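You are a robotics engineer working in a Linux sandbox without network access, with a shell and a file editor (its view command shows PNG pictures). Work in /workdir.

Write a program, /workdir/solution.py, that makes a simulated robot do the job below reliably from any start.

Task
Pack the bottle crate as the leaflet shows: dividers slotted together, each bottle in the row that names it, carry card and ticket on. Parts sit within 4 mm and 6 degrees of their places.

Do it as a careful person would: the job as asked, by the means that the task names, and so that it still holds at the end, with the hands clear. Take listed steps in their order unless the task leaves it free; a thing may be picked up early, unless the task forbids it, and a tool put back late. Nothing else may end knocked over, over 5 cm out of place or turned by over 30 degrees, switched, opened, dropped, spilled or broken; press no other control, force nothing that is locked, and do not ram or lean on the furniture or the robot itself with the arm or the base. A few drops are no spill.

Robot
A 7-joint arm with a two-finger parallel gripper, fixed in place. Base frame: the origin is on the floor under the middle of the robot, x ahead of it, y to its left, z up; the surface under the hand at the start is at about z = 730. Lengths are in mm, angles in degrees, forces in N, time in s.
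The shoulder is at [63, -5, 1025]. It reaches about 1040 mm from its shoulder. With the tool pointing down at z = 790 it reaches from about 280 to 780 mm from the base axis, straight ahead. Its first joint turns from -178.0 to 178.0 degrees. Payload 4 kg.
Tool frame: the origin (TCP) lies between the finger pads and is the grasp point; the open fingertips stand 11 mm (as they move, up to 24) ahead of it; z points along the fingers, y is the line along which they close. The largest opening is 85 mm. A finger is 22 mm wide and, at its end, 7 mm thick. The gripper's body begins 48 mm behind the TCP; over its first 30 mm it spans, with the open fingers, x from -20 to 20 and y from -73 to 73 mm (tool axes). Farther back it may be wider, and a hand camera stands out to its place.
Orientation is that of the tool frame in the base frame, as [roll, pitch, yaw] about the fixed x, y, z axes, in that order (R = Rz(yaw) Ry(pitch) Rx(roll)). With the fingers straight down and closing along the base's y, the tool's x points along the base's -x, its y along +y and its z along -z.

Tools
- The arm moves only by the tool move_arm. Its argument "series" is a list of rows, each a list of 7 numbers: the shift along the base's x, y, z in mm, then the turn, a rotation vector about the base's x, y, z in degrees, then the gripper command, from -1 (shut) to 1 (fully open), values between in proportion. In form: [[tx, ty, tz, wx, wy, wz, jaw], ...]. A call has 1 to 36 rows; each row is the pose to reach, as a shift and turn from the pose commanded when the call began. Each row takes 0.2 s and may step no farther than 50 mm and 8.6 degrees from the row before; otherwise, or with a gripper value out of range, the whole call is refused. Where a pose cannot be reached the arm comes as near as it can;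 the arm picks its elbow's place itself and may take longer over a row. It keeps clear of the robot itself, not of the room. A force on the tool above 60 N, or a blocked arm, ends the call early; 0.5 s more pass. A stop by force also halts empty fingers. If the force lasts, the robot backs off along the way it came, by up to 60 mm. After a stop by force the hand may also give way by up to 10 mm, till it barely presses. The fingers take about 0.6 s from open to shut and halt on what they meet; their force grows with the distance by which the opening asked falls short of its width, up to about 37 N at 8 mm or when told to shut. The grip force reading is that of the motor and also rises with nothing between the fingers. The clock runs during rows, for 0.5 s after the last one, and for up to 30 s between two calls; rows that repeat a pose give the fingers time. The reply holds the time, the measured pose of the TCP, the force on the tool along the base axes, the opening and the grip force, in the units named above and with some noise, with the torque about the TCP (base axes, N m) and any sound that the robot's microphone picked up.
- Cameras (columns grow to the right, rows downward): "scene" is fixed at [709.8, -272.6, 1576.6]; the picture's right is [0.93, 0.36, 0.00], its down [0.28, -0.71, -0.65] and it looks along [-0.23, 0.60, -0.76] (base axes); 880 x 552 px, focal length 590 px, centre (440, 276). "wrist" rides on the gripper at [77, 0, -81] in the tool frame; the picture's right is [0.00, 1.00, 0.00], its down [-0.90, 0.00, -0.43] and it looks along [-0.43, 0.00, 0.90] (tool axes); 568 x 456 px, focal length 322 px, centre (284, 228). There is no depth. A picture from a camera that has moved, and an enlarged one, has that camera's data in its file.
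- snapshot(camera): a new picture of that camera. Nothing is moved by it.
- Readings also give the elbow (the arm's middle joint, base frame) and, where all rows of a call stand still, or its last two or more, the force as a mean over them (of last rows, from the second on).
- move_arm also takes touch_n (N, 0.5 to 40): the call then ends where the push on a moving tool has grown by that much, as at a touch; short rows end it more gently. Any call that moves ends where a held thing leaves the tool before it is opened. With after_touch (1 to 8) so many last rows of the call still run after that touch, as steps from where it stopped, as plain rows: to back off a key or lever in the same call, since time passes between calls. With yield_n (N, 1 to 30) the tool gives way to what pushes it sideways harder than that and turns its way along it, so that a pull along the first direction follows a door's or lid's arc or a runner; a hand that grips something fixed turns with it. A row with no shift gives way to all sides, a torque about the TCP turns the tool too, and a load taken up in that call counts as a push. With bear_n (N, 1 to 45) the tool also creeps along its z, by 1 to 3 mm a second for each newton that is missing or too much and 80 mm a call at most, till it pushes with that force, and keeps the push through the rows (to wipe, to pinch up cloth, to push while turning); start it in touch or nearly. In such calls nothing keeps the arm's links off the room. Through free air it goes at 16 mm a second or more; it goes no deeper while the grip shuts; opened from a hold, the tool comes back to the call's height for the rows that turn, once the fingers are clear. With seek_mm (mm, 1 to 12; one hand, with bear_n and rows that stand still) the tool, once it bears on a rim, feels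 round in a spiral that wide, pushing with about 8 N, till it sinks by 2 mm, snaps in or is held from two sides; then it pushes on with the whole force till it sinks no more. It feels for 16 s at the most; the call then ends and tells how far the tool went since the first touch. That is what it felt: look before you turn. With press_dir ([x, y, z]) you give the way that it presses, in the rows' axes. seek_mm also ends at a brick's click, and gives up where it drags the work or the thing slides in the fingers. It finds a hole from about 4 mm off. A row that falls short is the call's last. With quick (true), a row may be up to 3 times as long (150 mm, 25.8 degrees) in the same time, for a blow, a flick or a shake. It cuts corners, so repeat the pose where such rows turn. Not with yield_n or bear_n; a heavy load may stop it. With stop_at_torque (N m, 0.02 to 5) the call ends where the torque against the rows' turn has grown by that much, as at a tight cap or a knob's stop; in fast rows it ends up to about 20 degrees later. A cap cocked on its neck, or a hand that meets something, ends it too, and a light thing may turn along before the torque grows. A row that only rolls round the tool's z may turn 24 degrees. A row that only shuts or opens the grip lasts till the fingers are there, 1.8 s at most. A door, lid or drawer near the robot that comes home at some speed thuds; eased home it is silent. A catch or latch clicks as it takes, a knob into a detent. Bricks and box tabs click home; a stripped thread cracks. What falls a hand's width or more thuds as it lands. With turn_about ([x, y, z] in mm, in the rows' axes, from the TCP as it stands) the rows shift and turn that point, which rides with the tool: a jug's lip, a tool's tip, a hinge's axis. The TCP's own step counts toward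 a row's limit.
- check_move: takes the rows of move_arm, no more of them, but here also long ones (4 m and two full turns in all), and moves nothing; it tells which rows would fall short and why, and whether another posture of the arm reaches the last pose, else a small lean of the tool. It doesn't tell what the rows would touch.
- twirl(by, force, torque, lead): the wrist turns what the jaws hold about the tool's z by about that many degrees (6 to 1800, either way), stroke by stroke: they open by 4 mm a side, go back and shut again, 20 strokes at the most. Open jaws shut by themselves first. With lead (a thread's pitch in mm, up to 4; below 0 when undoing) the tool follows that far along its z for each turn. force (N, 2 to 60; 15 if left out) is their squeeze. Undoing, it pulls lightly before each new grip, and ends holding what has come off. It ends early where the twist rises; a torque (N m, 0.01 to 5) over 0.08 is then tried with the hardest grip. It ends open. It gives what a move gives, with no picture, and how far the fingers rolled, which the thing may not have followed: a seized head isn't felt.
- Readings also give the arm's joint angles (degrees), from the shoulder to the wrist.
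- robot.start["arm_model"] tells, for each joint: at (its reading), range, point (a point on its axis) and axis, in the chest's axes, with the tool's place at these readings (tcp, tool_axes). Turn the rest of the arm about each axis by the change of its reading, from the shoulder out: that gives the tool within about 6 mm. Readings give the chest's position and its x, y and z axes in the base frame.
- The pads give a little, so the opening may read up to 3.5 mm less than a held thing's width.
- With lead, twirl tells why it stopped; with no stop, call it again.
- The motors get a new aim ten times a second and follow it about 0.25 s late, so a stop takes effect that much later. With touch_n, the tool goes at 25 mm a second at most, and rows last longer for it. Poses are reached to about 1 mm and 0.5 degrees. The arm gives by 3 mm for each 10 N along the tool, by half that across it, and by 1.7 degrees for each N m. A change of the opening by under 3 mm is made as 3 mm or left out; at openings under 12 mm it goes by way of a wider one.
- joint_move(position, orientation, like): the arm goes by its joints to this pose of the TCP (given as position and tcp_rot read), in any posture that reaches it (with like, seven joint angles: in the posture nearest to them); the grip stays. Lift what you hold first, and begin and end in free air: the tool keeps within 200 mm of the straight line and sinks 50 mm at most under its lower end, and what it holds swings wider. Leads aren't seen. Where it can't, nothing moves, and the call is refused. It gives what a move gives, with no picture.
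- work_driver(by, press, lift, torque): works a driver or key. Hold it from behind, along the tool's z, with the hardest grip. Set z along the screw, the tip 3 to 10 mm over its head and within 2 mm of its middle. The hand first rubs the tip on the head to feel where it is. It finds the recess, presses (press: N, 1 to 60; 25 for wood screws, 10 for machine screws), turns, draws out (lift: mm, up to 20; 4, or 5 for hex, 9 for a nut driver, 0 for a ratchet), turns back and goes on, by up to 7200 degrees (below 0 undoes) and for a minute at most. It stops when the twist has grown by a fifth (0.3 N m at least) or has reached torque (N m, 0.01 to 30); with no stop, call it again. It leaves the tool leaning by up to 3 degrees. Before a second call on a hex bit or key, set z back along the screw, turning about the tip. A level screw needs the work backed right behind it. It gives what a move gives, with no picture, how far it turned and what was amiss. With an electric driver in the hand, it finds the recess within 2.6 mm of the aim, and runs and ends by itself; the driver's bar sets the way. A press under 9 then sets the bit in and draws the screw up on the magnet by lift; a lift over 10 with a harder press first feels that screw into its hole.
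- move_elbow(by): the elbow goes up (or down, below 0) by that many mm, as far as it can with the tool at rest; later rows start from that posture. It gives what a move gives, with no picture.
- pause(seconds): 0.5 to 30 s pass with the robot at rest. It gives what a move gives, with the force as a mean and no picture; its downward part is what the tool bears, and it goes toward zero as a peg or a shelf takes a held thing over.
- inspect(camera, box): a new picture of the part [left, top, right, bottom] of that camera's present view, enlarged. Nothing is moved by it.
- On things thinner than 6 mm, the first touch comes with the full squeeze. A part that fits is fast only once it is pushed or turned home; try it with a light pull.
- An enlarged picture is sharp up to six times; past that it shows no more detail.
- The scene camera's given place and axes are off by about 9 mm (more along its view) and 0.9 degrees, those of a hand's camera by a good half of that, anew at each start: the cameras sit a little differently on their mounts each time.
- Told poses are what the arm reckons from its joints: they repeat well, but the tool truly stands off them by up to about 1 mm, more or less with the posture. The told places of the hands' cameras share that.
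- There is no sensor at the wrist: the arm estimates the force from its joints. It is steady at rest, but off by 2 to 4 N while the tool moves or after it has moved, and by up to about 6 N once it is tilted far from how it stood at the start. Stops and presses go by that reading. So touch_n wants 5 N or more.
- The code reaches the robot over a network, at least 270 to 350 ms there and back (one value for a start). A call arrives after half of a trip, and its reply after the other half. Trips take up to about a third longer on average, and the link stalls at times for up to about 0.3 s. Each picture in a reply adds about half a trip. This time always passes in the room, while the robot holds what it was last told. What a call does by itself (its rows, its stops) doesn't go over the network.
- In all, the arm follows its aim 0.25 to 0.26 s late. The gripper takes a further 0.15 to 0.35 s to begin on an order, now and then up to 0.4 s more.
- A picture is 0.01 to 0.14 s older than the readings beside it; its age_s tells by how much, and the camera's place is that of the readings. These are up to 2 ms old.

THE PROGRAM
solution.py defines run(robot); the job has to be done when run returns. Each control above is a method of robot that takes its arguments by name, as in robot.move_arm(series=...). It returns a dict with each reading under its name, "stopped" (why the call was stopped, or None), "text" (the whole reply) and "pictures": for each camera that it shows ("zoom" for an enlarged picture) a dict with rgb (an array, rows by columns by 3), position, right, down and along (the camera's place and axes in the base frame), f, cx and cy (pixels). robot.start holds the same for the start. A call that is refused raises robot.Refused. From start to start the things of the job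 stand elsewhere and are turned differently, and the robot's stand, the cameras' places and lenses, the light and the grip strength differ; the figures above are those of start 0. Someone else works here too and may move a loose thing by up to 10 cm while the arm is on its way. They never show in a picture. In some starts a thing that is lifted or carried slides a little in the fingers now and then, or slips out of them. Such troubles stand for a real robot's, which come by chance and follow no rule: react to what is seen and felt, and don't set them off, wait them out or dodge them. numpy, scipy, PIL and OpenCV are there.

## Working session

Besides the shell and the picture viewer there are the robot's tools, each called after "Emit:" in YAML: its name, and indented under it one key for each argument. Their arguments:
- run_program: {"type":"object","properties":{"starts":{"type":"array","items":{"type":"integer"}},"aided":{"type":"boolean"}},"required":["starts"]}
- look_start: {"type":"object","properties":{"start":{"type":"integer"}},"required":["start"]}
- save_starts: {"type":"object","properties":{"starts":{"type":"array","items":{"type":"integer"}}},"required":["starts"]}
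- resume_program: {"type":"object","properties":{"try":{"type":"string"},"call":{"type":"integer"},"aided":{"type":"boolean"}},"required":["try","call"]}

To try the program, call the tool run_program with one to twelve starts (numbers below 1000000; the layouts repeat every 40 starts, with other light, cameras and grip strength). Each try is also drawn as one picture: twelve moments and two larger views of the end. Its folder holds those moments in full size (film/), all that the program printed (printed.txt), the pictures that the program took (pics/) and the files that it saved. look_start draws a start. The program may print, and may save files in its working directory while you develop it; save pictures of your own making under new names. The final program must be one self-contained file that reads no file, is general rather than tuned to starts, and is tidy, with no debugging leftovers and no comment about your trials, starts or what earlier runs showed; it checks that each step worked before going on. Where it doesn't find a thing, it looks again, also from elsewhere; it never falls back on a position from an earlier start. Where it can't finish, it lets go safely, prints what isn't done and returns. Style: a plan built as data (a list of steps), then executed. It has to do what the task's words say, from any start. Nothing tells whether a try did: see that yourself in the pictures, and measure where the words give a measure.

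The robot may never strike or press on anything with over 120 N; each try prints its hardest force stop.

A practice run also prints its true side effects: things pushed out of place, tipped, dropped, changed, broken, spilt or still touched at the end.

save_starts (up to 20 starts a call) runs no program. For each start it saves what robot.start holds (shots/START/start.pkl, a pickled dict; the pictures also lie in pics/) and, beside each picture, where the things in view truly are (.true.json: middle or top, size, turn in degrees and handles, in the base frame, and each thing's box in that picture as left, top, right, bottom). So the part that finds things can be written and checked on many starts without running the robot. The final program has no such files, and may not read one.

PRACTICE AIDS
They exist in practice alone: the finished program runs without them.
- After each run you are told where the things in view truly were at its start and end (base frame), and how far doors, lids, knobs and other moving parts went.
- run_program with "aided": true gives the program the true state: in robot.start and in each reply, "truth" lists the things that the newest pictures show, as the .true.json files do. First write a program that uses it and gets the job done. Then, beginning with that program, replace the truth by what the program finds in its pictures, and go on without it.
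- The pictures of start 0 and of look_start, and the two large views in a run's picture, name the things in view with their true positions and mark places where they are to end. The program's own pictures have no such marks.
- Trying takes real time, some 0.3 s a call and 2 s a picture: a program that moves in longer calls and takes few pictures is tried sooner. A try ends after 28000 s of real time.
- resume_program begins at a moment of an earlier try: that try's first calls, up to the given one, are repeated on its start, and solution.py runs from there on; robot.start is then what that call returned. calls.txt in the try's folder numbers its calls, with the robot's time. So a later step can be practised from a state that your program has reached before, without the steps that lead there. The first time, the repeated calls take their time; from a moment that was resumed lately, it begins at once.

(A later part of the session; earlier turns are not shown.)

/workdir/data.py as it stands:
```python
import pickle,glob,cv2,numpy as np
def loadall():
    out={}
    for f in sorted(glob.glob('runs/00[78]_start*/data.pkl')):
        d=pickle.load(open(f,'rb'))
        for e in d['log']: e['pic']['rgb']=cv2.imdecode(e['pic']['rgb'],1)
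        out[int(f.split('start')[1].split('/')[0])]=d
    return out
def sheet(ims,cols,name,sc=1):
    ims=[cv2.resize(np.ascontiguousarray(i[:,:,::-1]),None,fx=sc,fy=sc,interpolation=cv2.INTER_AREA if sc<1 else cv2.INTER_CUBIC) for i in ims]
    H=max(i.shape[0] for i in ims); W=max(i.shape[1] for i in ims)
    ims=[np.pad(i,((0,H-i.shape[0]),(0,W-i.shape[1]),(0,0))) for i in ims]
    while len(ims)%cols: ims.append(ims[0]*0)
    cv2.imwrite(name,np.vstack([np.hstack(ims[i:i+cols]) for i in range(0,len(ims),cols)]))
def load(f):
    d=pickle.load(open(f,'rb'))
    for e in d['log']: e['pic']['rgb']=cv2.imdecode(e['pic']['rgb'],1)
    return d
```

```bash
cd /workdir && cat src/c_shapes.py src/d_vision.py
```

```text
# ---------------------------------------------------------------- the things
# Each thing's frame stands in the middle of its foot. Its y crosses the part that is gripped.

TABLE, TRAY = 730.0, 734.0       # heights in the base frame
FLOOR, RIM = 6.0, 100.0          # of the crate, over its foot: inner floor and top of the end walls
POCKET = (0.0, -85.9, 25.0)      # middle of the ticket pocket's mouth; the crate's front is its -y side
ROWS, CELLS = (-75.0, -25.0, 25.0, 75.0), (50.0, 0.0, -50.0)
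TINTS = {"olive oil": (102.0, 0.55), "vinegar": (6.0, 0.76),      # hue and saturation of cap and row label,
         "date syrup": (48.0, 0.75), "rose water": (-10.0, 0.33)}  # in the leaflet's order

Thing = namedtuple("Thing", "shape pose name")


def strokes(lines, spacing=6.0):
    """Points along straight lines, each with its direction: rows of x, y, z, dx, dy, dz."""
    rows = []
    for a, b in np.array(lines, float):
        count = max(1, int(round(norm(b - a) / spacing)))
        rows += [np.r_[a + (b - a) * (k + 0.5) / count, (b - a) / norm(b - a)] for k in range(count)]
    return np.array(rows)


def ring(radius, z, count, x=0.0, y=0.0):
    angle = np.arange(count) * 2 * np.pi / count
    c, s = np.cos(angle), np.sin(angle)
    return np.column_stack([x + radius * c, y + radius * s, np.full(count, z), -s, c, 0 * c])


def box(xs, ys, zs):
    return np.sort(np.array([xs, ys, zs], float), axis=1).T


def blocked(points, eye, boxes, margin=0.0):
    """Which points are hidden from the eye by one of the boxes, grown by the margin."""
    ray = eye - points
    ray[np.abs(ray) < 1e-9] = 1e-9
    hidden = np.zeros(len(points), bool)
    for low, high in boxes:
        a, b = (low - margin - points) / ray, (high + margin - points) / ray
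        enter, leave = np.minimum(a, b).max(1), np.maximum(a, b).min(1)
        hidden |= (enter < leave) & (leave > 0) & (enter < 1)
    return hidden


class Shape:
    """Edges to look for, boxes that hide what lies behind them, and the level edges that mark it from afar."""

    def __init__(self, name, height, edges, boxes, outline):
        self.name, self.height, self.edges, self.boxes, self.outline = name, height, edges, boxes, outline
        self.extent = np.abs(outline[:, :2]).max(0)

    def seen_from(self, eye):
        return self.edges[~blocked(self.edges[:, :3], eye, self.boxes, -0.25)]


class Bottle(Shape):
    """A round thing, whose edges depend on where it is seen from."""

    BODY, CAP = 21.9, 12.4       # radii

    def __init__(self):
        boxes = [box((-21, 21), (-21, 21), (0, 76)), box((-12, 12), (-12, 12), (76, 116))]
        outline = np.vstack([ring(self.CAP, 114.6, 24), ring(self.CAP, 97.5, 12), ring(self.BODY, 65.6, 12)])
        super().__init__("bottle", 117.0, None, boxes, outline)
        self.bands = np.vstack([ring(self.BODY, z, 28) for z in (24.4, 56.7, 65.6)])
        self.foot, self.top = ring(self.CAP, 97.5, 36), ring(self.CAP - 0.2, 114.6, 36)

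    def seen_from(self, eye):
        def facing(edges):
            return ((eye[:2] - edges[:, :2]) * edges[:, :2]).sum(1) / norm(edges[:, :2], axis=1)

        parts = [self.bands[facing(self.bands) > 6], self.foot[facing(self.foot) > 0], self.top[facing(self.top) < 0]]
        for radius, low, high in ((self.BODY, 22, 64), (self.CAP, 99, 114)):
            if norm(eye[:2]) > 1.5 * radius:
                for side in (-1, 1):
                    angle = np.radians(heading(eye)) + side * np.arccos(radius / norm(eye[:2]))
                    x, y = radius * np.cos(angle), radius * np.sin(angle)
                    parts.append(strokes([[(x, y, low), (x, y, high)]], 5.0))
        return np.vstack(parts)


def crate_shape():
    top, rest, boxes = [], [], [box((-34, 34), (-90.3, -81.5), (0, 25))]
    for s in (-1, 1):
        top += [[(-98, s * y, 57.5), (98, s * y, 57.5)] for y in (73.5, 81.5)]
        top += [[(s * 108.5, -73.5, RIM), (s * 108.5, 73.5, RIM)]]
        top += [[(s * 98.5, a, RIM), (s * 98.5, b, RIM)] for a, b in ((-73.5, -30), (-20, 20), (30, 73.5))]
        rest += [[(s * 98.5, -73.5, FLOOR), (s * 98.5, 73.5, FLOOR)], [(-98, s * 73.5, FLOOR), (98, s * 73.5, FLOOR)]]
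        boxes += [box((s * 98.5, s * 108.5), (-73.5, 73.5), (0, RIM)), box((-108.5, 108.5), (s * 73.5, s * 81.5), (0, 57.5))]
        for t in (-1, 1):
            rest += [[(s * 98.5, t * 73.5, FLOOR), (s * 98.5, t * 73.5, RIM)]]
            rest += [[(s * 98.5, t * 73.5, RIM), (s * 108.5, t * 73.5, RIM)]]
            rest += [[(s * 98.5, t * y, FLOOR), (s * 98.5, t * y, 94)] for y in (23.2, 26.8)]
    return Shape("crate", RIM, strokes(top + rest), boxes, strokes(top + rest[0:2] + rest[10:12], 9.0))


def plate_shape(name, length, thickness, height, bevel=0.0, slots=(), from_top=False):
    """An upright plate, with slots to half its height from its top or from its foot."""
    x, y = length / 2, thickness / 2
    stops = [-x] + [slot + side * 5 for slot in (slots if from_top else ()) for side in (-1, 1)] + [x]
    top, ends, corners, rest = [], [], [], []
    for a, b in zip(stops[::2], stops[1::2]):
        top += [[(a, s * y, height), (b, s * y, height)] for s in (-1, 1)]
    for s in (-1, 1):
        ends += [[(s * x, -0.6 * y, height), (s * x, 0.6 * y, height)]]
        corners += [[(s * x, -0.6 * y, bevel), (s * x, 0.6 * y, bevel)]]
        for t in (-1, 1):
            rest += [[(s * x, t * y, 6), (s * x, t * y, height)]]
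            low, high = (height / 2 + 2, height - 5) if from_top else (5, height / 2 - 2)
            rest += [[(slot + s * 1.8, t * y, low), (slot + s * 1.8, t * y, high)] for slot in slots]
    edges = np.vstack([strokes(top + rest), strokes(ends + corners, 0.25)])
    outline = np.vstack([strokes(top, 8.0), strokes(ends, 0.6)])
    return Shape(name, height, edges, [box((-x, x), (-y, y), (0, height))], outline)


def card_shape():
    holes = [ring(15.7, 3.0, 14, x, y) for x in CELLS for y in ROWS]
    rim = [[(s * 73.5, -108.5, 3), (s * 73.5, 108.5, 3)] for s in (-1, 1)]
    rim += [[(-73.5, s * 108.5, 3), (73.5, s * 108.5, 3)] for s in (-1, 1)]
    flat = np.vstack(holes + [strokes(rim, 12.0)])
    handle = strokes([[(-45, s * 3, 62), (45, s * 3, 62)] for s in (-1, 1)])
    boxes = [box((-73.5, 73.5), (-108.5, 108.5), (0, 3)), box((-60, 60), (-3, 3), (3, 32)), box((-52, 52), (-3, 3), (32, 62))]
    return Shape("carry card", 62.0, np.vstack([flat, handle]), boxes, flat[::2])


CRATE, CARD, BOTTLE = crate_shape(), card_shape(), Bottle()
LONG = plate_shape("long divider", 205, 3, 66, 4.5, (-50, 0, 50), from_top=True)
SHORT = plate_shape("short divider", 145, 3, 66, 4.5, (-25, 25))
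TICKET = plate_shape("ticket", 60, 2, 44, 4.5)


def filled_crate(contents):
    """The crate with its front's labels and pocket, and with these things (posed in its frame) in it."""
    front = [[(row + s * 23, -81.5, 41), (row + s * 23, -81.5, 52)] for row in ROWS for s in (-1, 1)]
    front += [[(s * 34, -90.3, 25), (s * 34, -81.5, 25)] for s in (-1, 1)]
    rest = [[(s * 108.3, -81.5, 4), (s * 108.3, -81.5, 54)] for s in (-1, 1)] + [[(-34, -90.3, 25), (34, -90.3, 25)]]
    edges, boxes = [CRATE.edges, strokes(front, 2.5), strokes(rest)], list(CRATE.boxes)
    for shape, pose, _ in contents:
        boxes += [np.sort(apply(pose, corners), axis=0) for corners in shape.boxes]
        if shape in (LONG, SHORT):
            top = shape.outline[shape.outline[:, 3] != 0]
            edges.append(np.hstack([apply(pose, top[:, :3]), top[:, 3:] @ pose[:3, :3].T]))
    return Shape("crate", RIM, np.vstack(edges), boxes, CRATE.outline)


CAMERA_BOX = box((40, 105), (-45, 45), (-125, -62))      # in the tool's frame


def gripper_boxes(width):
    """Boxes in the tool frame that cover the fingers and their links at this opening."""
    inner, tip = max(width, 0) / 2, 25 - 13 * (width / 85) ** 2
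    boxes = [box((-24, 24), (-75, 75), (-110, -44))]
    if width < 12:
        boxes.append(box((-12, 12), (-inner - 1, inner + 1), (-50, tip)))
    for s in (-1, 1):
        boxes += [box((-12, 12), (s * inner, s * (inner + 14)), (tip - 40, tip)),
                  box((-20, 20), (s * (inner + 1), s * (inner + 46)), (-50, tip - 33))]
    return boxes


# ---------------------------------------------------------------- seeing

# Of count visible edge points, the share support was found, and the share ends at the thing's weaker end.
Fit = namedtuple("Fit", "pose support ends count")
ON_TABLE, IN_HAND = (0, 1, 5), (0, 2, 4)      # the parts of a twist that a fit may change


class Lens:
    """Where the hand camera is told to sit on the tool, and how far it truly sits off that."""

    def __init__(self, mount):
        self.mount, self.error = mount, np.eye(4)


def camera_pose(picture):
    pose = shift(*picture["position"])
    u, _, v = np.linalg.svd(np.column_stack([picture["right"], picture["down"], picture["along"]]))
    pose[:3, :3] = u @ v
    return pose


class View:
    """A picture from the hand camera."""

    def __init__(self, picture, lens, width):
        self.lens, self.told = lens, camera_pose(picture)
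        self.tool = self.told @ inv(lens.mount)
        self.fingers = gripper_boxes(width)
        self.f, self.centre = picture["f"], np.array([picture["cx"], picture["cy"]]) - 0.5
        self.rgb = np.ascontiguousarray(picture["rgb"])
        self.size = np.array(self.rgb.shape[1::-1])
        self.tones = cv2.GaussianBlur(np.log(self.rgb.astype(np.float32) + 40), (0, 0), 0.7)

    @property
    def pose(self):
        return self.told @ self.lens.error

    @property
    def eye(self):
        return self.pose[:3, 3]

    def project(self, points):
        local = apply(inv(self.pose), points)
        return local[..., :2] / np.maximum(local[..., 2:], 1.0) * self.f + self.centre

    def shows(self, points, others=()):
        """Which points are in the picture and not behind the fingers or other things."""
        pixels = self.project(points)
        seen = ((pixels > 4) & (pixels < self.size - 5)).all(1)
        for boxes, pose in [(self.fingers, self.tool)] + [(shape.boxes, pose) for shape, pose, _ in others]:
            back = inv(pose)
            seen[seen] = ~blocked(apply(back, points[seen]), apply(back, self.eye), boxes, -0.25)
        return seen

    def sample(self, image, pixels):
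        pixels = np.asarray(pixels, np.float32)
        return cv2.remap(image, pixels[..., 0], pixels[..., 1], cv2.INTER_LINEAR, borderMode=cv2.BORDER_REPLICATE)

    def colours(self, points, others=()):
        """The colours of those points that the picture shows."""
        points = points[self.shows(points, others)]
        return self.sample(self.rgb, self.project(points)[None])[0] if len(points) else np.zeros((0, 3), np.uint8)


class Edges:
    """The steps in colour that one picture shows across a shape's edges, near where these are expected."""

    STEP = 0.5      # pixels between samples

    def __init__(self, view, shape, pose, others, reach):
        self.view = view
        edges = shape.seen_from(apply(inv(pose), view.eye))
        points, along = apply(pose, edges[:, :3]), edges[:, 3:] @ pose[:3, :3].T
        pixels = view.project(points)
        tangent = view.project(points + along) - pixels
        depth = np.maximum(apply(inv(view.pose), points)[:, 2], 1.0)
        keep = view.shows(points, others) & (norm(tangent, axis=1) > 0.12 * view.f / depth)
        self.local, self.points, self.pixels = edges[keep, :3], points[keep], pixels[keep]
        self.scale = view.f / depth[keep]
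        tangent = tangent[keep] / norm(tangent[keep], axis=1, keepdims=True)
        self.normal = tangent[:, ::-1] * [1, -1]
        self.count = int(keep.sum())
        if not self.count:
            return
        half = int(min(reach * self.scale.max() + 3, 70) / self.STEP)
        self.offsets = np.arange(-half, half + 1) * self.STEP
        across = self.pixels[:, None] + self.normal[:, None] * self.offsets[None, :, None]
        strips = [view.sample(view.tones, across + k * tangent[:, None]) for k in (-1.5, 0, 1.5)]
        slope = norm(np.gradient(sum(strips) / 3, self.STEP, axis=1), axis=2)
        crooked = norm(strips[2] - strips[0], axis=2) / 3
        peak = np.zeros(slope.shape, bool)
        peak[:, 1:-1] = (slope[:, 1:-1] > slope[:, :-2]) & (slope[:, 1:-1] >= slope[:, 2:])
        clear = np.maximum(slope - 0.7 * crooked - 0.006, 0)
        strength = peak * clear / (clear + 0.025) * np.sqrt(slope / (maximum_filter(slope, (1, 13)) + 1e-6))
        best = np.argsort(-strength, axis=1)[:, :8]
        rows = np.arange(self.count)[:, None]
        a, b, c = (slope[rows, np.clip(best + k, 0, 2 * half)] for k in (-1, 0, 1))
        self.found = self.offsets[best] + self.STEP * np.clip(0.5 * (a - c) / np.minimum(a - 2 * b + c, -1e-9), -1, 1)
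        self.strength = strength[rows, best]

    def slopes(self, frame):
        """Pixels that each point moves across its edge, for each part of a twist of the shape in that frame."""
        camera = self.view.pose
        local = apply(inv(camera), self.points)
        push = np.column_stack([self.normal, -(self.normal * local[:, :2]).sum(1) / local[:, 2]]) * self.scale[:, None]
        push = push @ camera[:3, :3].T @ frame[:3, :3]
        return np.hstack([push, np.radians(np.cross(apply(inv(frame), self.points), push))])

    def nearest(self, moved, blur):
        """For points moved by so many pixels: the offset of the likeliest step, and how well it fits."""
        merit = self.strength * np.exp(-0.5 * ((self.found - moved[:, None]) / blur[:, None]) ** 2)
        rows, best = np.arange(self.count), merit.argmax(1)
        return self.found[rows, best], merit[rows, best]

    def blur(self, mm):
        return np.hypot(0.7, mm * self.scale)

    def merit(self, moves, mm):
        """The summed fit for many sets of moves (one set a row)."""
        spread = (self.found[:, None] - self.offsets[None, :, None]) / self.blur(mm)[:, None, None]
        table = (self.strength[:, None] * np.exp(-0.5 * spread ** 2)).max(2).astype(np.float32)
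        index = np.clip(np.rint((moves - self.offsets[0]) / self.STEP).astype(np.int32), 0, len(self.offsets) - 1)
        return table[np.arange(self.count), index].sum(1)


def gather(views, shape, pose, others, reach):
    return [edges for edges in (Edges(view, shape, pose, others, reach) for view in views) if edges.count]


def fit(views, shape, pose, others=(), free=ON_TABLE, span=(5.0, 5.0, 3.0), pivot=None):
    """The pose near the given one at which the shape's edges lie best on the pictures.

    The first three free parts of a twist about the pivot are searched over the span; then all are refined.
    """
    pivot = np.eye(4) if pivot is None else pivot
    free = list(free)
    sizes = np.r_[span, np.ones(len(free) - len(span))]
    arm_length = max(*shape.extent, shape.height)

    def moved(amounts):
        six = np.zeros(6)
        six[free[:len(amounts)]] = amounts
        return pose @ pivot @ twist(six) @ inv(pivot)

    reaches = [size * (1 if part < 3 else np.radians(arm_length)) for part, size in zip(free[:3], sizes)]
    sets = gather(views, shape, pose, others, norm(reaches))
    if sum(edges.count for edges in sets) < 12:
        return Fit(pose, 0.0, 0.0, 0)
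    pitch = max(0.7, np.prod(reaches) ** (1 / len(reaches)) / 10)
    grid = np.array(list(itertools.product(*[np.linspace(-size, size, 2 * int(np.ceil(reach / pitch)) + 1)
                                             for size, reach in zip(sizes, reaches)])), np.float32)
    merit = sum(edges.merit(grid @ edges.slopes(pose @ pivot)[:, free[:3]].T.astype(np.float32), 0.6 * pitch)
                for edges in sets)
    pose = moved(grid[np.argmax(merit - 0.3 * ((grid / sizes[:grid.shape[1]]) ** 2).sum(1))])

    for mm in (0.8, 0.4, 0.25):
        sets = gather(views, shape, pose, others, 2.5)
        if sum(edges.count for edges in sets) < 12:
            return Fit(pose, 0.0, 0.0, 0)
        slopes = [edges.slopes(pose @ pivot)[:, free] for edges in sets]
        amounts, merit = refine(sets, slopes, sizes, mm)
        pose = moved(amounts)
    along = np.concatenate([edges.local[:, 0] for edges in sets]) / shape.extent[0]
    ends = [np.mean(merit[end] > 0.2) for end in (along < -0.55, along > 0.55) if end.sum() > 15]
    return Fit(pose, float(np.mean(merit > 0.2)), min(ends, default=1.0), len(merit))


def refine(sets, slopes, sizes, mm):
    """Weighted least squares that draws the points onto their likeliest steps."""
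    amounts, stacked = np.zeros(len(sizes)), np.vstack(slopes)
    blur = np.concatenate([edges.blur(mm) for edges in sets])
    for _ in range(6):
        pairs = [edges.nearest(slope @ amounts, edges.blur(mm)) for edges, slope in zip(sets, slopes)]
        wanted, merit = (np.concatenate(column) for column in zip(*pairs))
        weighted = stacked.T * merit / blur ** 2
        amounts = np.linalg.solve(weighted @ stacked + np.diag(1 / np.square(sizes)), weighted @ wanted)
    return amounts, merit


def calibrate(lens, views, things):
    """Find the camera's error from things at rest, each seen from several sides. Returns their refined poses."""
    poses = [thing.pose for thing in things]
    sizes = np.array([6.0] * 3 + [0.7] * 3 + [10.0, 10.0, 5.0] * len(things))

    def slopes(edges, index):
        rows = np.zeros((edges.count, len(sizes)))
        rows[:, :6] = -edges.slopes(edges.view.pose)
        rows[:, 6 + 3 * index:9 + 3 * index] = edges.slopes(poses[index])[:, ON_TABLE]
        return rows

    def update(amounts):
        lens.error = lens.error @ twist(amounts[:6])
        for index, (x, y, yaw) in enumerate(amounts[6:].reshape(-1, 3)):
            poses[index] = poses[index] @ standing(x, y, 0, yaw)

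    # Each picture alone tells where a thing seems to be; the error is what makes these agree.
    for _ in range(2):
        rows, wanted, useful = [], [], []
        for (index, thing), view in itertools.product(enumerate(things), views):
            alone = fit([view], thing.shape, poses[index], span=(14.0, 14.0, 2.5))
            alone = fit([view], thing.shape, alone.pose, free=(0, 1, 2, 5), span=(2.0, 2.0, 8.0))
            if alone.support > 0.6 and alone.count > 60:
                useful.append((index, view))
                for edges in gather([view], thing.shape, poses[index], (), 1.0):
                    moved = view.project(apply(alone.pose, edges.local)) - edges.pixels
                    rows.append(slopes(edges, index))
                    wanted.append((moved * edges.normal).sum(1))
        if len(useful) < 3:
            raise Trouble("too few pictures agree on where the crate is")
        rows, wanted = np.vstack(rows), np.concatenate(wanted)
        update(least_squares(lambda x: np.r_[rows @ x - wanted, x / sizes], 0 * sizes, loss="soft_l1").x)
    for mm in (1.0, 0.5, 0.25, 0.25):
        pairs = [(edges, index) for index, view in useful
                 for edges in gather([view], things[index].shape, poses[index], (), 3.0)]
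        update(refine([edges for edges, _ in pairs], [slopes(*pair) for pair in pairs], sizes, mm)[0])
    return poses


class Patch:
    """A square of the table, on which pictures are laid out at a given height."""

    def __init__(self, middle, radius, cell):
        self.cell, self.axis = cell, np.arange(-radius, radius + cell, cell)
        self.middle = np.array(middle[:2], float)
        self.xy = np.stack(np.meshgrid(self.axis, self.axis, indexing="ij"), -1) + self.middle

    def lay(self, view, image, z, others=()):
        points = np.dstack([self.xy, np.full(self.xy.shape[:2], z)])
        coarse = points[::3, ::3]
        seen = view.shows(coarse.reshape(-1, 3), others).reshape(coarse.shape[:2])
        seen = cv2.erode(seen.astype(np.uint8), np.ones((2, 2))).repeat(3, 0).repeat(3, 1)
        return view.sample(image, view.project(points)), seen[:len(points), :len(points)] > 0

    def peaks(self, score, count, apart):
        """The places of the highest scores, as indices."""
        tops = np.argwhere(score == maximum_filter(score, int(apart / self.cell) | 1))
        return sorted(map(tuple, tops), key=lambda index: -score[index])[:count]


def search(views, shape, z, middle, radius, yaws, count, others=(), cell=2.0, apart=24.0):
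    """Likely poses of a shape that stands at height z, by how its outline lies on edges of the right direction."""
    margin = int(norm(shape.outline[:, :2], axis=1).max() / cell) + 2
    patch = Patch(middle, radius + margin * cell, cell)
    size = len(patch.axis) - 2 * margin
    directions = np.radians(np.arange(12) * 15.0)
    maps = {}
    for level in set(shape.outline[:, 2]):
        total, weight = np.zeros((12,) + patch.xy.shape[:2], np.float32), 1.0
        for view in views:
            tones, seen = patch.lay(view, view.tones, z + level, others)
            if not seen.any():
                continue
            gx, gy = np.gradient(tones, axis=(0, 1))
            xx, yy, xy = (cv2.blur((a * b).sum(2), (2, 2)) for a, b in ((gx, gx), (gy, gy), (gx, gy)))
            steep = np.sqrt(xx + yy) + 1e-6
            for k, angle in enumerate(directions):
                aligned = ((yy - xx) * np.cos(2 * angle) - 2 * xy * np.sin(2 * angle)) / steep ** 2
                total[k] += seen * (np.clip(aligned, 0, 1) ** 2 * steep / (steep + 0.04) - 0.2)
            weight = weight + seen
        maps[level] = (total / weight).astype(np.float32)
    best, best_yaw = np.full((size, size), -np.inf, np.float32), np.zeros((size, size))
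    for yaw in yaws:
        turned = turn(z=yaw)
        cells = np.rint(apply(turned, shape.outline[:, :3])[:, :2] / cell).astype(int) + margin
        bins = np.rint((heading(shape.outline[:, 3:5].T) + yaw) / 15).astype(int) % 12
        score = np.zeros((size, size), np.float32)
        for (i, j), k, level in zip(cells, bins, shape.outline[:, 2]):
            score += maps[level][k, i:i + size, j:j + size]
        best_yaw[score > best] = yaw
        best = np.maximum(best, score)
    return [standing(*patch.xy[i + margin, j + margin], z, best_yaw[i, j]) for i, j in patch.peaks(best, count, apart)]
```

```bash
cd /workdir && cat src/e_finding.py dev.py lib.py
```

```text
# ---------------------------------------------------------------- finding

def overlap(a, b):
    """Whether two things would stand in each other's way."""
    margin = -8.0 if BOTTLE in (a.shape, b.shape) else 8.0
    points = apply(inv(b.pose) @ a.pose, a.shape.outline[:, :3])[:, :2]
    return bool((np.abs(points) < b.shape.extent + margin).all(1).any())


def fit_standing(views, thing, others, reach=6.0):
    """The fit of a thing that stands upright near its given pose."""
    if thing.shape is BOTTLE:
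        return fit(views, BOTTLE, thing.pose, others, (0, 1), (reach, reach))
    return fit(views, thing.shape, thing.pose, others, span=(reach, reach, 40 * reach / thing.shape.extent.max()))


def best_of(views, shape, guesses, count, others, least):
    """Up to count things of this shape, fitted from the guesses, that are well supported and stand apart."""
    guesses = [Thing(shape, pose, shape.name) for pose in guesses]
    fits = [fit_standing(views, guess, others) for guess in guesses if not any(overlap(guess, other) for other in others)]
    most = max([found.count for found in fits] + [1])
    chosen = []
    for found in sorted(fits, key=lambda found: -found.support * min(1, 1.6 * found.count / most)):
        thing = Thing(shape, found.pose, shape.name)
        if found.support >= least and found.ends >= 0.6 * least and not any(overlap(thing, other) for other in [*others, *chosen]):
            chosen.append(thing)
    return chosen[:count]


def tint_of(colours):
    """The hue and saturation of the more colourful half of some samples, which leaves out glare and lettering."""
    hsv = cv2.cvtColor(np.float32(colours)[None] / 255, cv2.COLOR_RGB2HSV)[0]
    chroma = hsv[:, 1] * hsv[:, 2]
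    hsv = hsv[chroma >= np.median(chroma)]
    return np.median(wrap(hsv[:, 0])), np.median(hsv[:, 1])


def tint_gap(tint, kind):
    return norm(np.subtract(tint, TINTS[kind]) / (12.0, 0.15))


def match_tints(tints, kinds):
    """Pairs of a tint's index and a kind, shared out so that they fit best; poor matches are left out."""
    gaps = np.array([[tint_gap(tint, kind) for kind in kinds] for tint in tints]).reshape(len(tints), len(kinds))
    return [(i, kinds[k]) for i, k in zip(*linear_sum_assignment(gaps ** 2)) if gaps[i, k] < 3.2]


def cap_tint(views, pose, others=()):
    points = apply(pose, np.vstack([ring(radius, 115.0, 12)[:, :3] for radius in (4, 8)]))
    colours = np.vstack([view.colours(points, others) for view in views])
    return tint_of(colours) if len(colours) > 6 else (180.0, 0.0)


def label_points(crate, row):
    return apply(crate, [(row + x, -81.5, z) for x in np.linspace(-21, 21, 22) for z in np.linspace(42, 51.5, 6)])


def blueness(view):
    """A picture of how much bluer each pixel is than what is around it, from 0 to 1."""
    blue = view.tones[..., 2] - view.tones[..., 0]
    around = cv2.medianBlur(np.uint8(np.clip(blue * 100 + 128, 0, 255)), 61) / 100 - 1.28
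    return np.float32(np.clip((blue - np.maximum(around, -0.12)) * 4 - 0.1, 0, 1))


def find_crate_roughly(views):
    """The crate, from single pictures of a camera whose error is not known yet."""
    fits = [fit([view], CRATE, pose, span=(6.0, 6.0, 3.0)) for view in views
            for pose in search([view], CRATE, TABLE, apply(view.pose, [0, -60, 480]), 260, range(0, 180, 3), 3, cell=3.0)]
    best = max(fits, key=lambda found: found.support * min(1, found.count / 350))
    return best.pose if best.support > 0.5 else None


def find_crate_again(views, crate, others, radius):
    """The crate, with its front about the way it was."""
    guesses = search(views, crate.shape, TABLE, crate.pose[:3, 3], radius, yaw_of(crate.pose) + np.arange(-60, 61, 2), 12, others)
    return best_of(views, crate.shape, [crate.pose] + guesses, 1, [], 0.6)


def find_card(views, middle, others):
    guesses = search(views, CARD, TRAY, middle, 650, range(0, 180, 3), 8, others, cell=3.0)
    return best_of(views, CARD, guesses, 1, others, 0.72)


def find_dividers(views, middle, counts, others):
    found = []
    for shape in (LONG, SHORT):
        if counts[shape.name]:
            guesses = search(views, shape, TRAY, middle, 400, np.arange(0, 180, 1.5), 60, others + found)
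            found += best_of(views, shape, guesses, counts[shape.name], others + found, 0.62)
    return found


def find_ticket(views, middle, others):
    """The ticket is the blue thing that has its edges."""
    patch, blues = Patch(middle, 650, 3.0), [blueness(view) for view in views]
    total, weight = 0.0, 1.0
    for view, image in zip(views, blues):
        blue, seen = patch.lay(view, image, TRAY + 30, others)
        total, weight = total + blue * seen, weight + seen
    spots = patch.peaks(cv2.GaussianBlur(np.float32(total / weight), (0, 0), 3), 8, 60)
    guesses = [pose for spot in spots
               for pose in search(views, TICKET, TRAY, patch.xy[spot], 24, range(0, 180, 4), 6, others, apart=10)]

    def blue_share(pose):
        face = apply(pose, [(x, 0, z) for x in range(-27, 28, 6) for z in (10, 16, 34, 40)])
        return np.concatenate([[0]] + [view.sample(image, view.project(face)[None])[0][view.shows(face, others)]
                                       for view, image in zip(views, blues)]).mean()

    poses = [fit_standing(views, Thing(TICKET, pose, ""), others).pose for pose in guesses]
    shares = [blue_share(pose) for pose in poses]
    least = max(0.5, 0.75 * max(shares))
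    return best_of(views, TICKET, [pose for pose, share in zip(poses, shares) if share > least], 1, others, 0.5)


def find_bottles(views, middle, kinds, others):
    guesses = search(views, BOTTLE, TRAY, middle, 650, [0], 36, others)
    bottles = best_of(views, BOTTLE, guesses, 18, others, 0.62)
    tints = [cap_tint(views, bottle.pose, [other for other in bottles if other is not bottle]) for bottle in bottles]
    return [bottles[index]._replace(name=kind) for index, kind in match_tints(tints, kinds)]




# ==== development logging ====
import pickle, time, traceback
_LOG=[]; _L=open('log.txt','w'); _S={'truth':[], 'tag':'start','calls':0,'t':0}
def _p(*x): print(f"[{_S['calls']} {_S['t']:.0f}s]",*[np.round(a,1) if isinstance(a,np.ndarray) else a for a in x],file=_L,flush=True)
np.set_printoptions(suppress=True,linewidth=200)
def _tp(t):
    p=standing(t['centre'][0],t['centre'][1],t['foot_top_z'][0],t['yaw'])
    if 'crate' in t['name']: p=p@shift(y=4.4)
    if 'card' in t['name']: p=p@turn(z=90)
    return p
def _err(name,pose):
    c=[t for t in _S['truth'] if name in t['name']]
    if not c: return ''
    t=min(c,key=lambda t:gap(_tp(t),pose)); d=inv(pose)@_tp(t)
    return f"truth{np.round(d[:3,3],1)} yaw {wrap(yaw_of(d),180):.1f} tilt {t['tilt']}" if gap(_tp(t),pose)<40 else ''
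class _Robot:
    def __init__(s,r): s.r=r; s.start=r.start; s.Refused=r.Refused; _S['truth']=r.start.get('truth',[]); s.last=r.start
    def __getattr__(s,n):
        def call(**k):
            out=getattr(s.r,n)(**k); _S['calls']+=1
            if 't' in out: _S['t']=out['t']
            if 'truth' in out and out.get('pictures'): _S['truth']=out['truth']
            if 'position' in out:
                s.last=out
                if out['stopped']: _p('   stop:',out['stopped'][:70],np.array(out['wrist_force']),out['width'])
                if 'sound' in out['text'] or 'thud' in out['text']: _p('   SOUND',out['text'][-150:])
                _S['elbow']=min(_S.get('elbow',9999),out['elbow'][2])
            for p in out.get('pictures',{}).values():
                _LOG.append(dict(tag=_S['tag'],call=_S['calls'],pic={**p,'rgb':cv2.imencode('.png',p['rgb'])[1]},width=s.last['width'],truth=out.get('truth')))
            return out
        return call
def _wrap(owner,name,show):
    f=owner[name] if isinstance(owner,dict) else getattr(owner,name)
    def g(*a,**k):
        old=_S['tag']; _S['tag']=old+'/'+name
        try:
            out=f(*a,**k); show(out,*a); return out
        finally: _S['tag']=old
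    owner.__setitem__(name,g) if isinstance(owner,dict) else setattr(owner,name,g)
_G=globals()
def _fit(out,views,shape,pose,*a):
    if _S['tag'].split('/')[-2] in('take','check_crate','see_hold','sits'):
        d=inv(pose)@out.pose; _p('  ',_S['tag'].split('/')[-2],shape.name,f'sup {out.support:.2f} e {out.ends:.2f} n {out.count} d',d[:3,3],rotvec(d),_err(shape.name if shape is not BOTTLE else 'small',out.pose))
_wrap(_G,'fit',_fit)
_wrap(_G,'calibrate',lambda out,lens,v,t:_p('calib',len(t),lens.error[:3,3],rotvec(lens.error).round(2).tolist(),_err('crate',out[0])))
_wrap(_G,'match_tints',lambda out,t,k:_p('tints',' '.join(f'{dict(out).get(i,"?")[:4]}:{h:.0f}/{s:.2f}' for i,(h,s) in enumerate(t))))
_wrap(Packer,'take_stock',lambda out,s,v:_p('stock',' '.join(f'{t.name[:5]}({t.pose[0,3]:.0f},{t.pose[1,3]:.0f})' for t in [s.crate]+s.loose)))
_wrap(Packer,'choose',lambda out,s,t,st:_p(st.name,'lean',round(float(180-tilt_of(out[1]))),'strain',round(s.arm.strain(out[0].pose@out[1],s.crate.pose@out[2]@out[1])),'joints',s.arm.joints.round()))
_wrap(Arm,'feel',lambda out,s,*a:_p('   feel short',round(out,1),s.force,s.width))
for _n in ('take','check_crate','see_hold','sits','line_up','post_ticket','survey','look_about','read_labels'): _wrap(Packer,_n,lambda *a:None)
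_run=run; _print=print
def print(*a,**k):
    _print(*a,**k)
    if 'file' not in k: _p('!!',*a)
def run(robot):
    t0=time.process_time(); packers=[]
    init=Packer.__init__
    def keep(s,r): init(s,r); packers.append(s)
    Packer.__init__=keep
    try: _run(_Robot(robot))
    finally:
        _p('end cpu',round(time.process_time()-t0),'lowest elbow',_S.get('elbow'))
        pickle.dump(dict(log=_LOG,truth=robot.start.get('truth'),mount=packers[0].lens.mount,error=packers[0].lens.error,crate=packers[0].crate and packers[0].crate.pose,start={k:v for k,v in robot.start.items() if k!='pictures'}),open('data.pkl','wb'))
import glob
for f in sorted(glob.glob('/workdir/src/[a-y]_*.py')): exec(compile(open(f).read(),f,'exec'))
from data import *
import time
np.set_printoptions(suppress=True,linewidth=200,precision=2)
def truthpose(t):
    p=standing(t['centre'][0],t['centre'][1],t['foot_top_z'][0],t['yaw'])
    if 'crate' in t['name']: p=p@shift(y=4.4)
    if 'card' in t['name']: p=p@turn(z=90)
    return p
def err(p,q,per=180):
    d=inv(q)@p; return np.r_[d[:3,3],wrap(yaw_of(d),per)]
def draw(view,things,others=(),sc=1):
    im=cv2.resize(view.rgb,None,fx=sc,fy=sc,interpolation=cv2.INTER_CUBIC)
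    for shape,pose in things:
        for e in gather([view],shape,pose,others,2):
            m=e.nearest(np.zeros(e.count),e.blur(.25))[1]
            for u,k in zip(e.pixels,m): cv2.circle(im,tuple(int(x) for x in ((u+.5)*sc-.5)*16),14,(0,255,0) if k>.2 else (255,0,255),-1,cv2.LINE_AA,4)
    return im
def mkviews(d):
    e=d['log'][0]; lens=Lens(inv(e['pose'])@camera_pose(e['pic']))
    V={}
    for e in d['log']: V.setdefault(e['tag'],[]).append(View(e['pic'],lens,e['width']))
    return lens,V
def run_views(name):
    d=load(f'runs/{name}/data.pkl'); lens=Lens(d['mount']); lens.error=d['error']
    for e in d['log']: e['view']=View(e['pic'],lens,e['width'])
    return d
def things_of(T):
    SH={'long':LONG,'short':SHORT,'card':CARD,'ticket':TICKET,'small':BOTTLE,'crate':CRATE}
    return [Thing([SH[k] for k in SH if k in t['name']][0],truthpose(t),t['name']) for t in T]
```

```bash
cd /workdir && cat src/f_job.py
```

```text
# ---------------------------------------------------------------- the plan

Step = namedtuple("Step", "shape place name")      # place: the thing's pose in the crate's frame
Grip = namedtuple("Grip", "depth opening width")   # how far the fingertips reach down it, opening before, width held
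GRIPS = {LONG: Grip(18, 20, 3), SHORT: Grip(18, 20, 3), BOTTLE: Grip(21, 40, 24.6),
         CARD: Grip(20, 24, 6), TICKET: Grip(14, 20, 2)}

TIP = 24.0               # from the TCP to the tips of nearly shut fingers
CARRY = 145.0            # of a carried thing's foot over the table: clear of the bottles
TICKET_TILT = 22.0       # keeps the gripper clear of the carry card
NUDGES = [(0, 0), (0, 0), (2.5, 0), (-2.5, 0), (0, 2), (0, -2)]      # in the thing's frame, when it won't go in


def make_plan(rows):
    """The leaflet's steps. rows: for each kind of bottle, where its row lies along the crate."""
    plan = [Step(LONG, shift(0, y, FLOOR), LONG.name) for y in (25, -25)]
    plan += [Step(SHORT, standing(x, 0, FLOOR, 90), SHORT.name) for x in (0, -50, 50)]
    plan += [Step(BOTTLE, shift(rows[kind], y, FLOOR), kind) for kind in TINTS for y in CELLS]
    plan += [Step(CARD, standing(0, 0, RIM, 90), CARD.name), Step(TICKET, shift(*POCKET[:2], 4), TICKET.name)]
    return plan


def entry_of(step):
    """The pose in the crate's frame to which the hand brings the thing."""
    return shift(*POCKET) @ turn(x=TICKET_TILT) if step.shape is TICKET else step.place


# ---------------------------------------------------------------- doing it

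class Packer:
    """Keeps track of the crate, the loose things and what is in the hand, and carries out the steps."""

    def __init__(self, robot):
        self.robot, self.arm = robot, Arm(robot)
        self.lens = Lens(inv(self.arm.pose) @ camera_pose(robot.start["pictures"]["wrist"]))
        self.crate, self.loose = None, []
        self.done, self.todo = [], make_plan(dict(zip(TINTS, ROWS)))
        self.held = None         # the thing in the hand, as it stood when it was gripped
        self.hold = None         # its pose in the tool's frame

    # ---- moving and looking

    def lowest(self, pose):
        points = [[0, 0, TIP]] + ([self.hold[:3, 3]] if self.held else [])
        return apply(pose, points)[:, 2].min()

    def clear_height(self):
        return TABLE + CARRY + (35 if any(step.shape is CARD for step in self.done) else 0)

    def raised(self, pose):
        return shift(z=max(0.0, self.clear_height() - self.lowest(pose))) @ pose

    def rise(self):
        if self.lowest(self.arm.aim) < self.clear_height() - 3:
            self.arm.line(self.raised(self.arm.aim))

    def travel(self, goal):
        """Go over everything to a pose, or to above it if it is low."""
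        self.rise()
        self.arm.swing(self.raised(goal))

    def view(self):
        return View(self.robot.snapshot(camera="wrist")["pictures"]["wrist"], self.lens, self.arm.width)

    def view_from(self, pose):
        self.travel(pose)
        return self.view()

    def survey(self, radius=540.0):
        azimuths = list(range(-55, 100, 25))
        if self.arm.polar(self.arm.aim)[1] > 20:
            azimuths.reverse()
        self.arm.line(at_height(self.arm.aim, 1120))
        return [self.view_from(hand(self.arm.around(radius, azimuth, 1120), azimuth + 90, 15)) for azimuth in azimuths]

    def look_about(self, pose, rolls):
        """Pictures of a place from several sides."""
        views = []
        target, azimuth = [*pose[:2, 3], TABLE + 50], self.arm.polar(pose)[1]
        back = shift(*-(self.lens.mount[:3, 3] + apply(turn(y=-15), [0, 0, 310])))
        for roll in rolls:
            goals = [self.raised(hand(target, azimuth + roll, lean) @ back) for lean in (10, 0, 20, 30)]
            goal = min(goals, key=self.arm.strain)
            if self.arm.strain(goal) <= 0:
                views.append(self.view_from(goal))
        return views

    def others(self, but=None):
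        things = [thing for thing in [self.crate] + self.loose if thing is not but]
        return things + ([self.held._replace(pose=self.arm.pose @ self.hold)] if self.held else [])

    # ---- finding out how things stand

    def get_to_know_crate(self):
        """Find the crate, correct the camera on it and read its labels."""
        views = self.survey()
        pose = find_crate_roughly(views)
        if pose is None:
            views = self.survey(420.0)
            pose = find_crate_roughly(views)
        if pose is None:
            raise Trouble("the crate was not found")
        views += self.look_about(pose, (-130, -65, 0, 65, 130))
        things = [Thing(CRATE, pose, CRATE.name)]
        things[0] = things[0]._replace(pose=calibrate(self.lens, views, things)[0])
        things += find_card(views, pose[:3, 3], things)
        pose = calibrate(self.lens, views, things)[0]
        sides = sorted((pose, pose @ turn(z=180)), key=lambda side: self.arm.polar(side @ shift(y=-80))[0])
        for side in sides:
            rows = self.read_labels(side)
            if rows:
                self.crate, self.todo = Thing(filled_crate([]), side, CRATE.name), make_plan(rows)
                return views
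        raise Trouble("the crate's labels could not be read")

    def read_labels(self, crate):
        """Which row each kind of bottle has, by the colours of the labels on this side; None if there are none."""
        goals = [crate @ hand((0, -175, 200), yaw) for yaw in (0, 180)]
        view = self.view_from(min(goals, key=lambda goal: 10 * self.arm.strain(goal) + abs(self.arm.roll(goal))))
        pixels = view.project(np.vstack([label_points(crate, row) for row in ROWS]))
        corners = np.clip([pixels.min(0) - 8, pixels.max(0) + 8], 0, view.size)
        zoom = self.robot.inspect(camera="wrist", box=[int(value) for value in corners.ravel()])
        view = View(zoom["pictures"]["zoom"], self.lens, self.arm.width)
        samples = [view.colours(label_points(crate, row)) for row in ROWS]
        if min(map(len, samples)) < 20:
            return None
        pairs = match_tints([tint_of(colours) for colours in samples], list(TINTS))
        return {kind: ROWS[index] for index, kind in pairs} if len(pairs) == len(ROWS) else None

    def take_stock(self, views):
        """Find in these pictures, and in closer ones, the crate and all that is still to go into it."""
        self.crate = (find_crate_again(views, self.crate, [], 160) or [self.crate])[0]
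        counts, middle = Counter(step.name for step in self.todo), self.crate.pose[:3, 3]
        known = [self.crate]
        known += find_bottles(views, middle, [step.name for step in self.todo if step.shape is BOTTLE], known)
        cards = find_card(views, middle, known) if counts[CARD.name] else []
        known += cards
        if counts[LONG.name] + counts[SHORT.name]:
            beside = cards[0].pose[:3, 3] if cards else middle
            rough = find_dividers(views, beside, counts, known)
            if rough:
                views = views + self.look_about(shift(*np.median([thing.pose[:3, 3] for thing in rough], axis=0)), (-80, 0, 80))
            known += find_dividers(views, beside, counts, known)
        if counts[TICKET.name]:
            known += find_ticket(views, middle, known)
        self.loose = known[1:]

    def check_crate(self, view):
        """Follow the crate in this picture. Returns whether it is about where it was."""
        found = fit([view], self.crate.shape, self.crate.pose, self.others(self.crate), span=(6.0, 6.0, 2.0))
        if found.support > 0.6 and found.count > 60:
            self.crate = self.crate._replace(pose=found.pose)
            return True
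        return False

    # ---- taking a thing

    def choose(self, thing, step):
        """How to turn and lean the hand, so that both ends of the way are in easy reach and nothing is touched.

        Returns the thing with its x along the hand's, the tool's pose in its frame and where it is to go.
        """
        shape, grip = thing.shape, GRIPS[thing.shape]
        around = np.vstack([apply(other.pose, other.shape.outline[:, :3]) for other in self.others(thing)])
        around = around[norm(around[:, :2] - thing.pose[:2, 3], axis=1) < 150]
        boxes = gripper_boxes(grip.opening) + [CAMERA_BOX]
        options = []
        for yaw, lean in itertools.product(range(0, 360, 15 if shape is BOTTLE else 180), range(-10, 36, 5)):
            grasp = hand((0, 0, shape.height - grip.depth), 0, lean) @ shift(z=-TIP)
            source = thing.pose @ turn(z=yaw)
            points = apply(inv(source @ grasp), around)
            touches = sum(((points > low) & (points < high)).all(1).sum() for low, high in boxes)
            for flip in (0, 180):
                entry = entry_of(step) @ turn(z=flip)
                ends = [source, self.crate.pose @ entry]
                tools = [pose @ grasp for end in ends for pose in (end, at_height(end, self.clear_height()))]
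                cost = 10 * self.arm.strain(*tools) + 50 * touches + abs(lean - 2)
                cost += (abs(self.arm.roll(tools[0]) - self.arm.roll(tools[2])) + abs(self.arm.roll(tools[0]))) / 25
                options.append((cost, thing._replace(pose=source), grasp, entry))
        return min(options, key=lambda option: option[0])[1:]

    def take(self, step):
        """Look closely at the nearest such thing, grip it and lift it. Returns where in the crate it is to go."""
        choice = [thing for thing in self.loose if thing.name == step.name]
        if not choice:
            raise Trouble("it was not found")
        known = min(choice, key=lambda thing: self.arm.polar(thing.pose)[0])
        thing, grasp, entry = self.choose(known, step)
        grip, others = GRIPS[step.shape], self.others(known)
        self.arm.jaw = self.arm.jaw_for(grip.opening)

        above = self.raised(shift(z=80) @ thing.pose @ grasp)
        stations = [above]
        if step.shape in (LONG, SHORT, TICKET):      # a plate shows its ends only from the side
            stations.insert(0, min((above @ shift(y=side) for side in (-45, 45)), key=lambda pose: self.arm.polar(pose)[0]))
        found = fit_standing([self.view_from(pose) for pose in stations], thing, others, 8.0)
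        if found.support < 0.62:
            raise Trouble("it is not where it was seen")
        thing = thing._replace(pose=found.pose)

        self.arm.line(shift(z=grip.depth + 14) @ thing.pose @ grasp)
        found = fit_standing([self.view()], thing, others, 2.0)
        if found.support < 0.45:
            raise Trouble("it was moved")
        if self.arm.feel(thing.pose @ grasp, touch=8) > 3:
            raise Trouble("the fingers met something")
        self.arm.grip(0)
        self.loose = [other for other in self.loose if other is not known]
        self.held, self.hold = thing, inv(self.arm.pose) @ thing.pose
        self.hold = inv(grasp) @ shift((grasp @ self.hold)[0, 3])      # the jaws square it and centre it
        self.check_grip()
        self.seen_hold = self.see_hold(self.view(), self.hold)
        self.arm.line(shift(z=25) @ self.arm.aim, step=6)
        self.check_grip()
        self.rise()
        self.check_grip()
        return entry

    def check_grip(self):
        width = GRIPS[self.held.shape].width
        if not 0.55 * width < self.arm.width < width + 2.5:
            raise Trouble("it is not in the fingers")

    def see_hold(self, view, guess):
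        """The held thing's pose in the tool's frame, as the picture shows it; None where it doesn't."""
        shape = self.held.shape
        pivot = shift(z=shape.height - GRIPS[shape].depth / 2)
        if shape in (BOTTLE, CARD):
            found = fit([view], shape, view.tool @ guess, free=IN_HAND + (1,), span=(6.0, 10.0, 3.0), pivot=pivot)
        elif shape is TICKET:
            found = fit([view], shape, view.tool @ guess, span=(6.0, 1.2, 0.5))
        else:
            return None
        return inv(view.tool) @ found.pose if found.support > 0.55 else None

    def check_hold(self, view):
        """Allow for the held thing having slid in the fingers."""
        self.check_grip()
        seen = None if self.seen_hold is None else self.see_hold(view, self.seen_hold)
        if seen is not None:
            slide = inv(self.seen_hold) @ seen
            pitch = rotvec(slide)[1]
            if abs(slide[0, 3]) > 1.2 or abs(slide[2, 3]) > 2.5 or abs(pitch) > 2:
                self.hold = self.hold @ shift(slide[0, 3], 0, slide[2, 3]) @ turn(y=pitch * (abs(pitch) > 2))
                self.seen_hold = seen

    # ---- putting it in

    def tool_for(self, place):
        """The tool's pose that puts the held thing at this pose in the crate's frame."""
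        return self.crate.pose @ place @ inv(self.hold)

    def line_up(self, entry):
        """Bring the held thing over its place, by a fresh look at it and at the crate."""
        aside = shift(x=-110 if self.held.shape is CARD else 0)      # the card hides what is under it
        for _ in range(3):
            view = self.view_from(self.tool_for(entry @ aside))
            self.check_hold(view)
            if self.check_crate(view):
                self.travel(self.tool_for(entry))
                return
            views = [view] + self.look_about(self.crate.pose, self.arm.roll(self.arm.aim) + np.array([-40, 40, 0]))
            self.crate = (find_crate_again(views, self.crate, [], 140) or [self.crate])[0]
        raise Trouble("the crate is not where it was seen")

    def lower_in(self, entry):
        """Lower the held thing by touch until it is seated."""
        for nudge in NUDGES:
            self.line_up(entry @ shift(*nudge))
            short = self.arm.feel(self.tool_for(entry @ shift(*nudge, -2)), touch=10)
            self.check_grip()
            if short < 14:
                return self.let_go()
        raise Trouble("it does not go in")

    def post_ticket(self, entry):
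        """Stand the tilted ticket in the pocket's mouth, loosen the grip and ease it upright, so that it slides in."""
        self.line_up(entry @ shift(z=60))
        for height in (60, 14):
            self.arm.line(self.tool_for(entry @ shift(z=height)))
            view = self.view()
            self.check_hold(view)
            if not self.check_crate(view):
                raise Trouble("the pocket is not where it was seen")
        self.arm.line(self.tool_for(entry @ shift(z=10)))
        if self.arm.feel(self.tool_for(entry @ shift(z=-9)), touch=5, step=2) > 15:
            raise Trouble("it misses the pocket")
        self.check_grip()
        self.held = None
        self.arm.grip(7)
        for y, z, step in ((-94, 56, 1.5), (-87.5, 58.5, 1.0), (-87.5, 58.5, 1.0), (-105, 100, 15.0)):
            tips = apply(inv(self.crate.pose) @ self.arm.aim, [0, 0, TIP])
            self.arm.line(shift(*self.crate.pose[:3, :3] @ [0, y - tips[1], z - tips[2]]) @ self.arm.aim, step)

    def let_go(self):
        self.arm.grip(GRIPS[self.held.shape].width + 12)
        self.held = None
        self.rise()

    def put_back(self):
        """Free the hand: set what it still holds down where it came from."""
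        if self.held and self.arm.width > 1:
            home = self.held.pose @ inv(self.hold)
            if gap(home, self.arm.aim) > 3:
                self.travel(home)
            self.arm.feel(shift(z=-6) @ home, touch=8)
        if self.held:
            self.let_go()
        self.rise()

    # ---- checking

    def sits(self, step, views):
        """Whether the pictures show the step's thing in its place."""
        rest = filled_crate([other for other in self.done if other is not step])
        others = [self.crate._replace(shape=rest)]
        thing = Thing(step.shape, self.crate.pose @ step.place, step.name)
        found = fit_standing(views, thing, others, 3.0)
        off = inv(thing.pose) @ found.pose
        if step.shape is BOTTLE and tint_gap(cap_tint(views, found.pose), step.name) > 3.2:
            return False
        return found.support > 0.5 and norm(off[:2, 3]) < 3.5 and abs(yaw_of(off)) < 4

    def carry_out(self, step):
        entry = self.take(step)
        if step.shape is TICKET:
            self.post_ticket(entry)
        else:
            self.lower_in(entry)
        view = self.view()
        self.check_crate(view)
        if not self.sits(step, [view]):
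            raise Trouble("it is not seen in its place")
        self.done.append(self.todo.pop(0))
        self.crate = self.crate._replace(shape=filled_crate(self.done))

    def pack(self):
        self.take_stock(self.get_to_know_crate())
        troubles = 0
        while self.todo:
            try:
                self.carry_out(self.todo[0])
                troubles = 0
            except Trouble as trouble:
                print(f"{self.todo[0].name}: {trouble}")
                troubles += 1
                if troubles == 5:
                    raise
                self.put_back()
                self.take_stock(self.survey())


def run(robot):
    packer = Packer(robot)
    try:
        packer.pack()
    except Trouble as trouble:
        print(f"Giving up: {trouble}. Not done: {', '.join(step.name for step in packer.todo)}.")
        packer.put_back()
    packer.rise()
```

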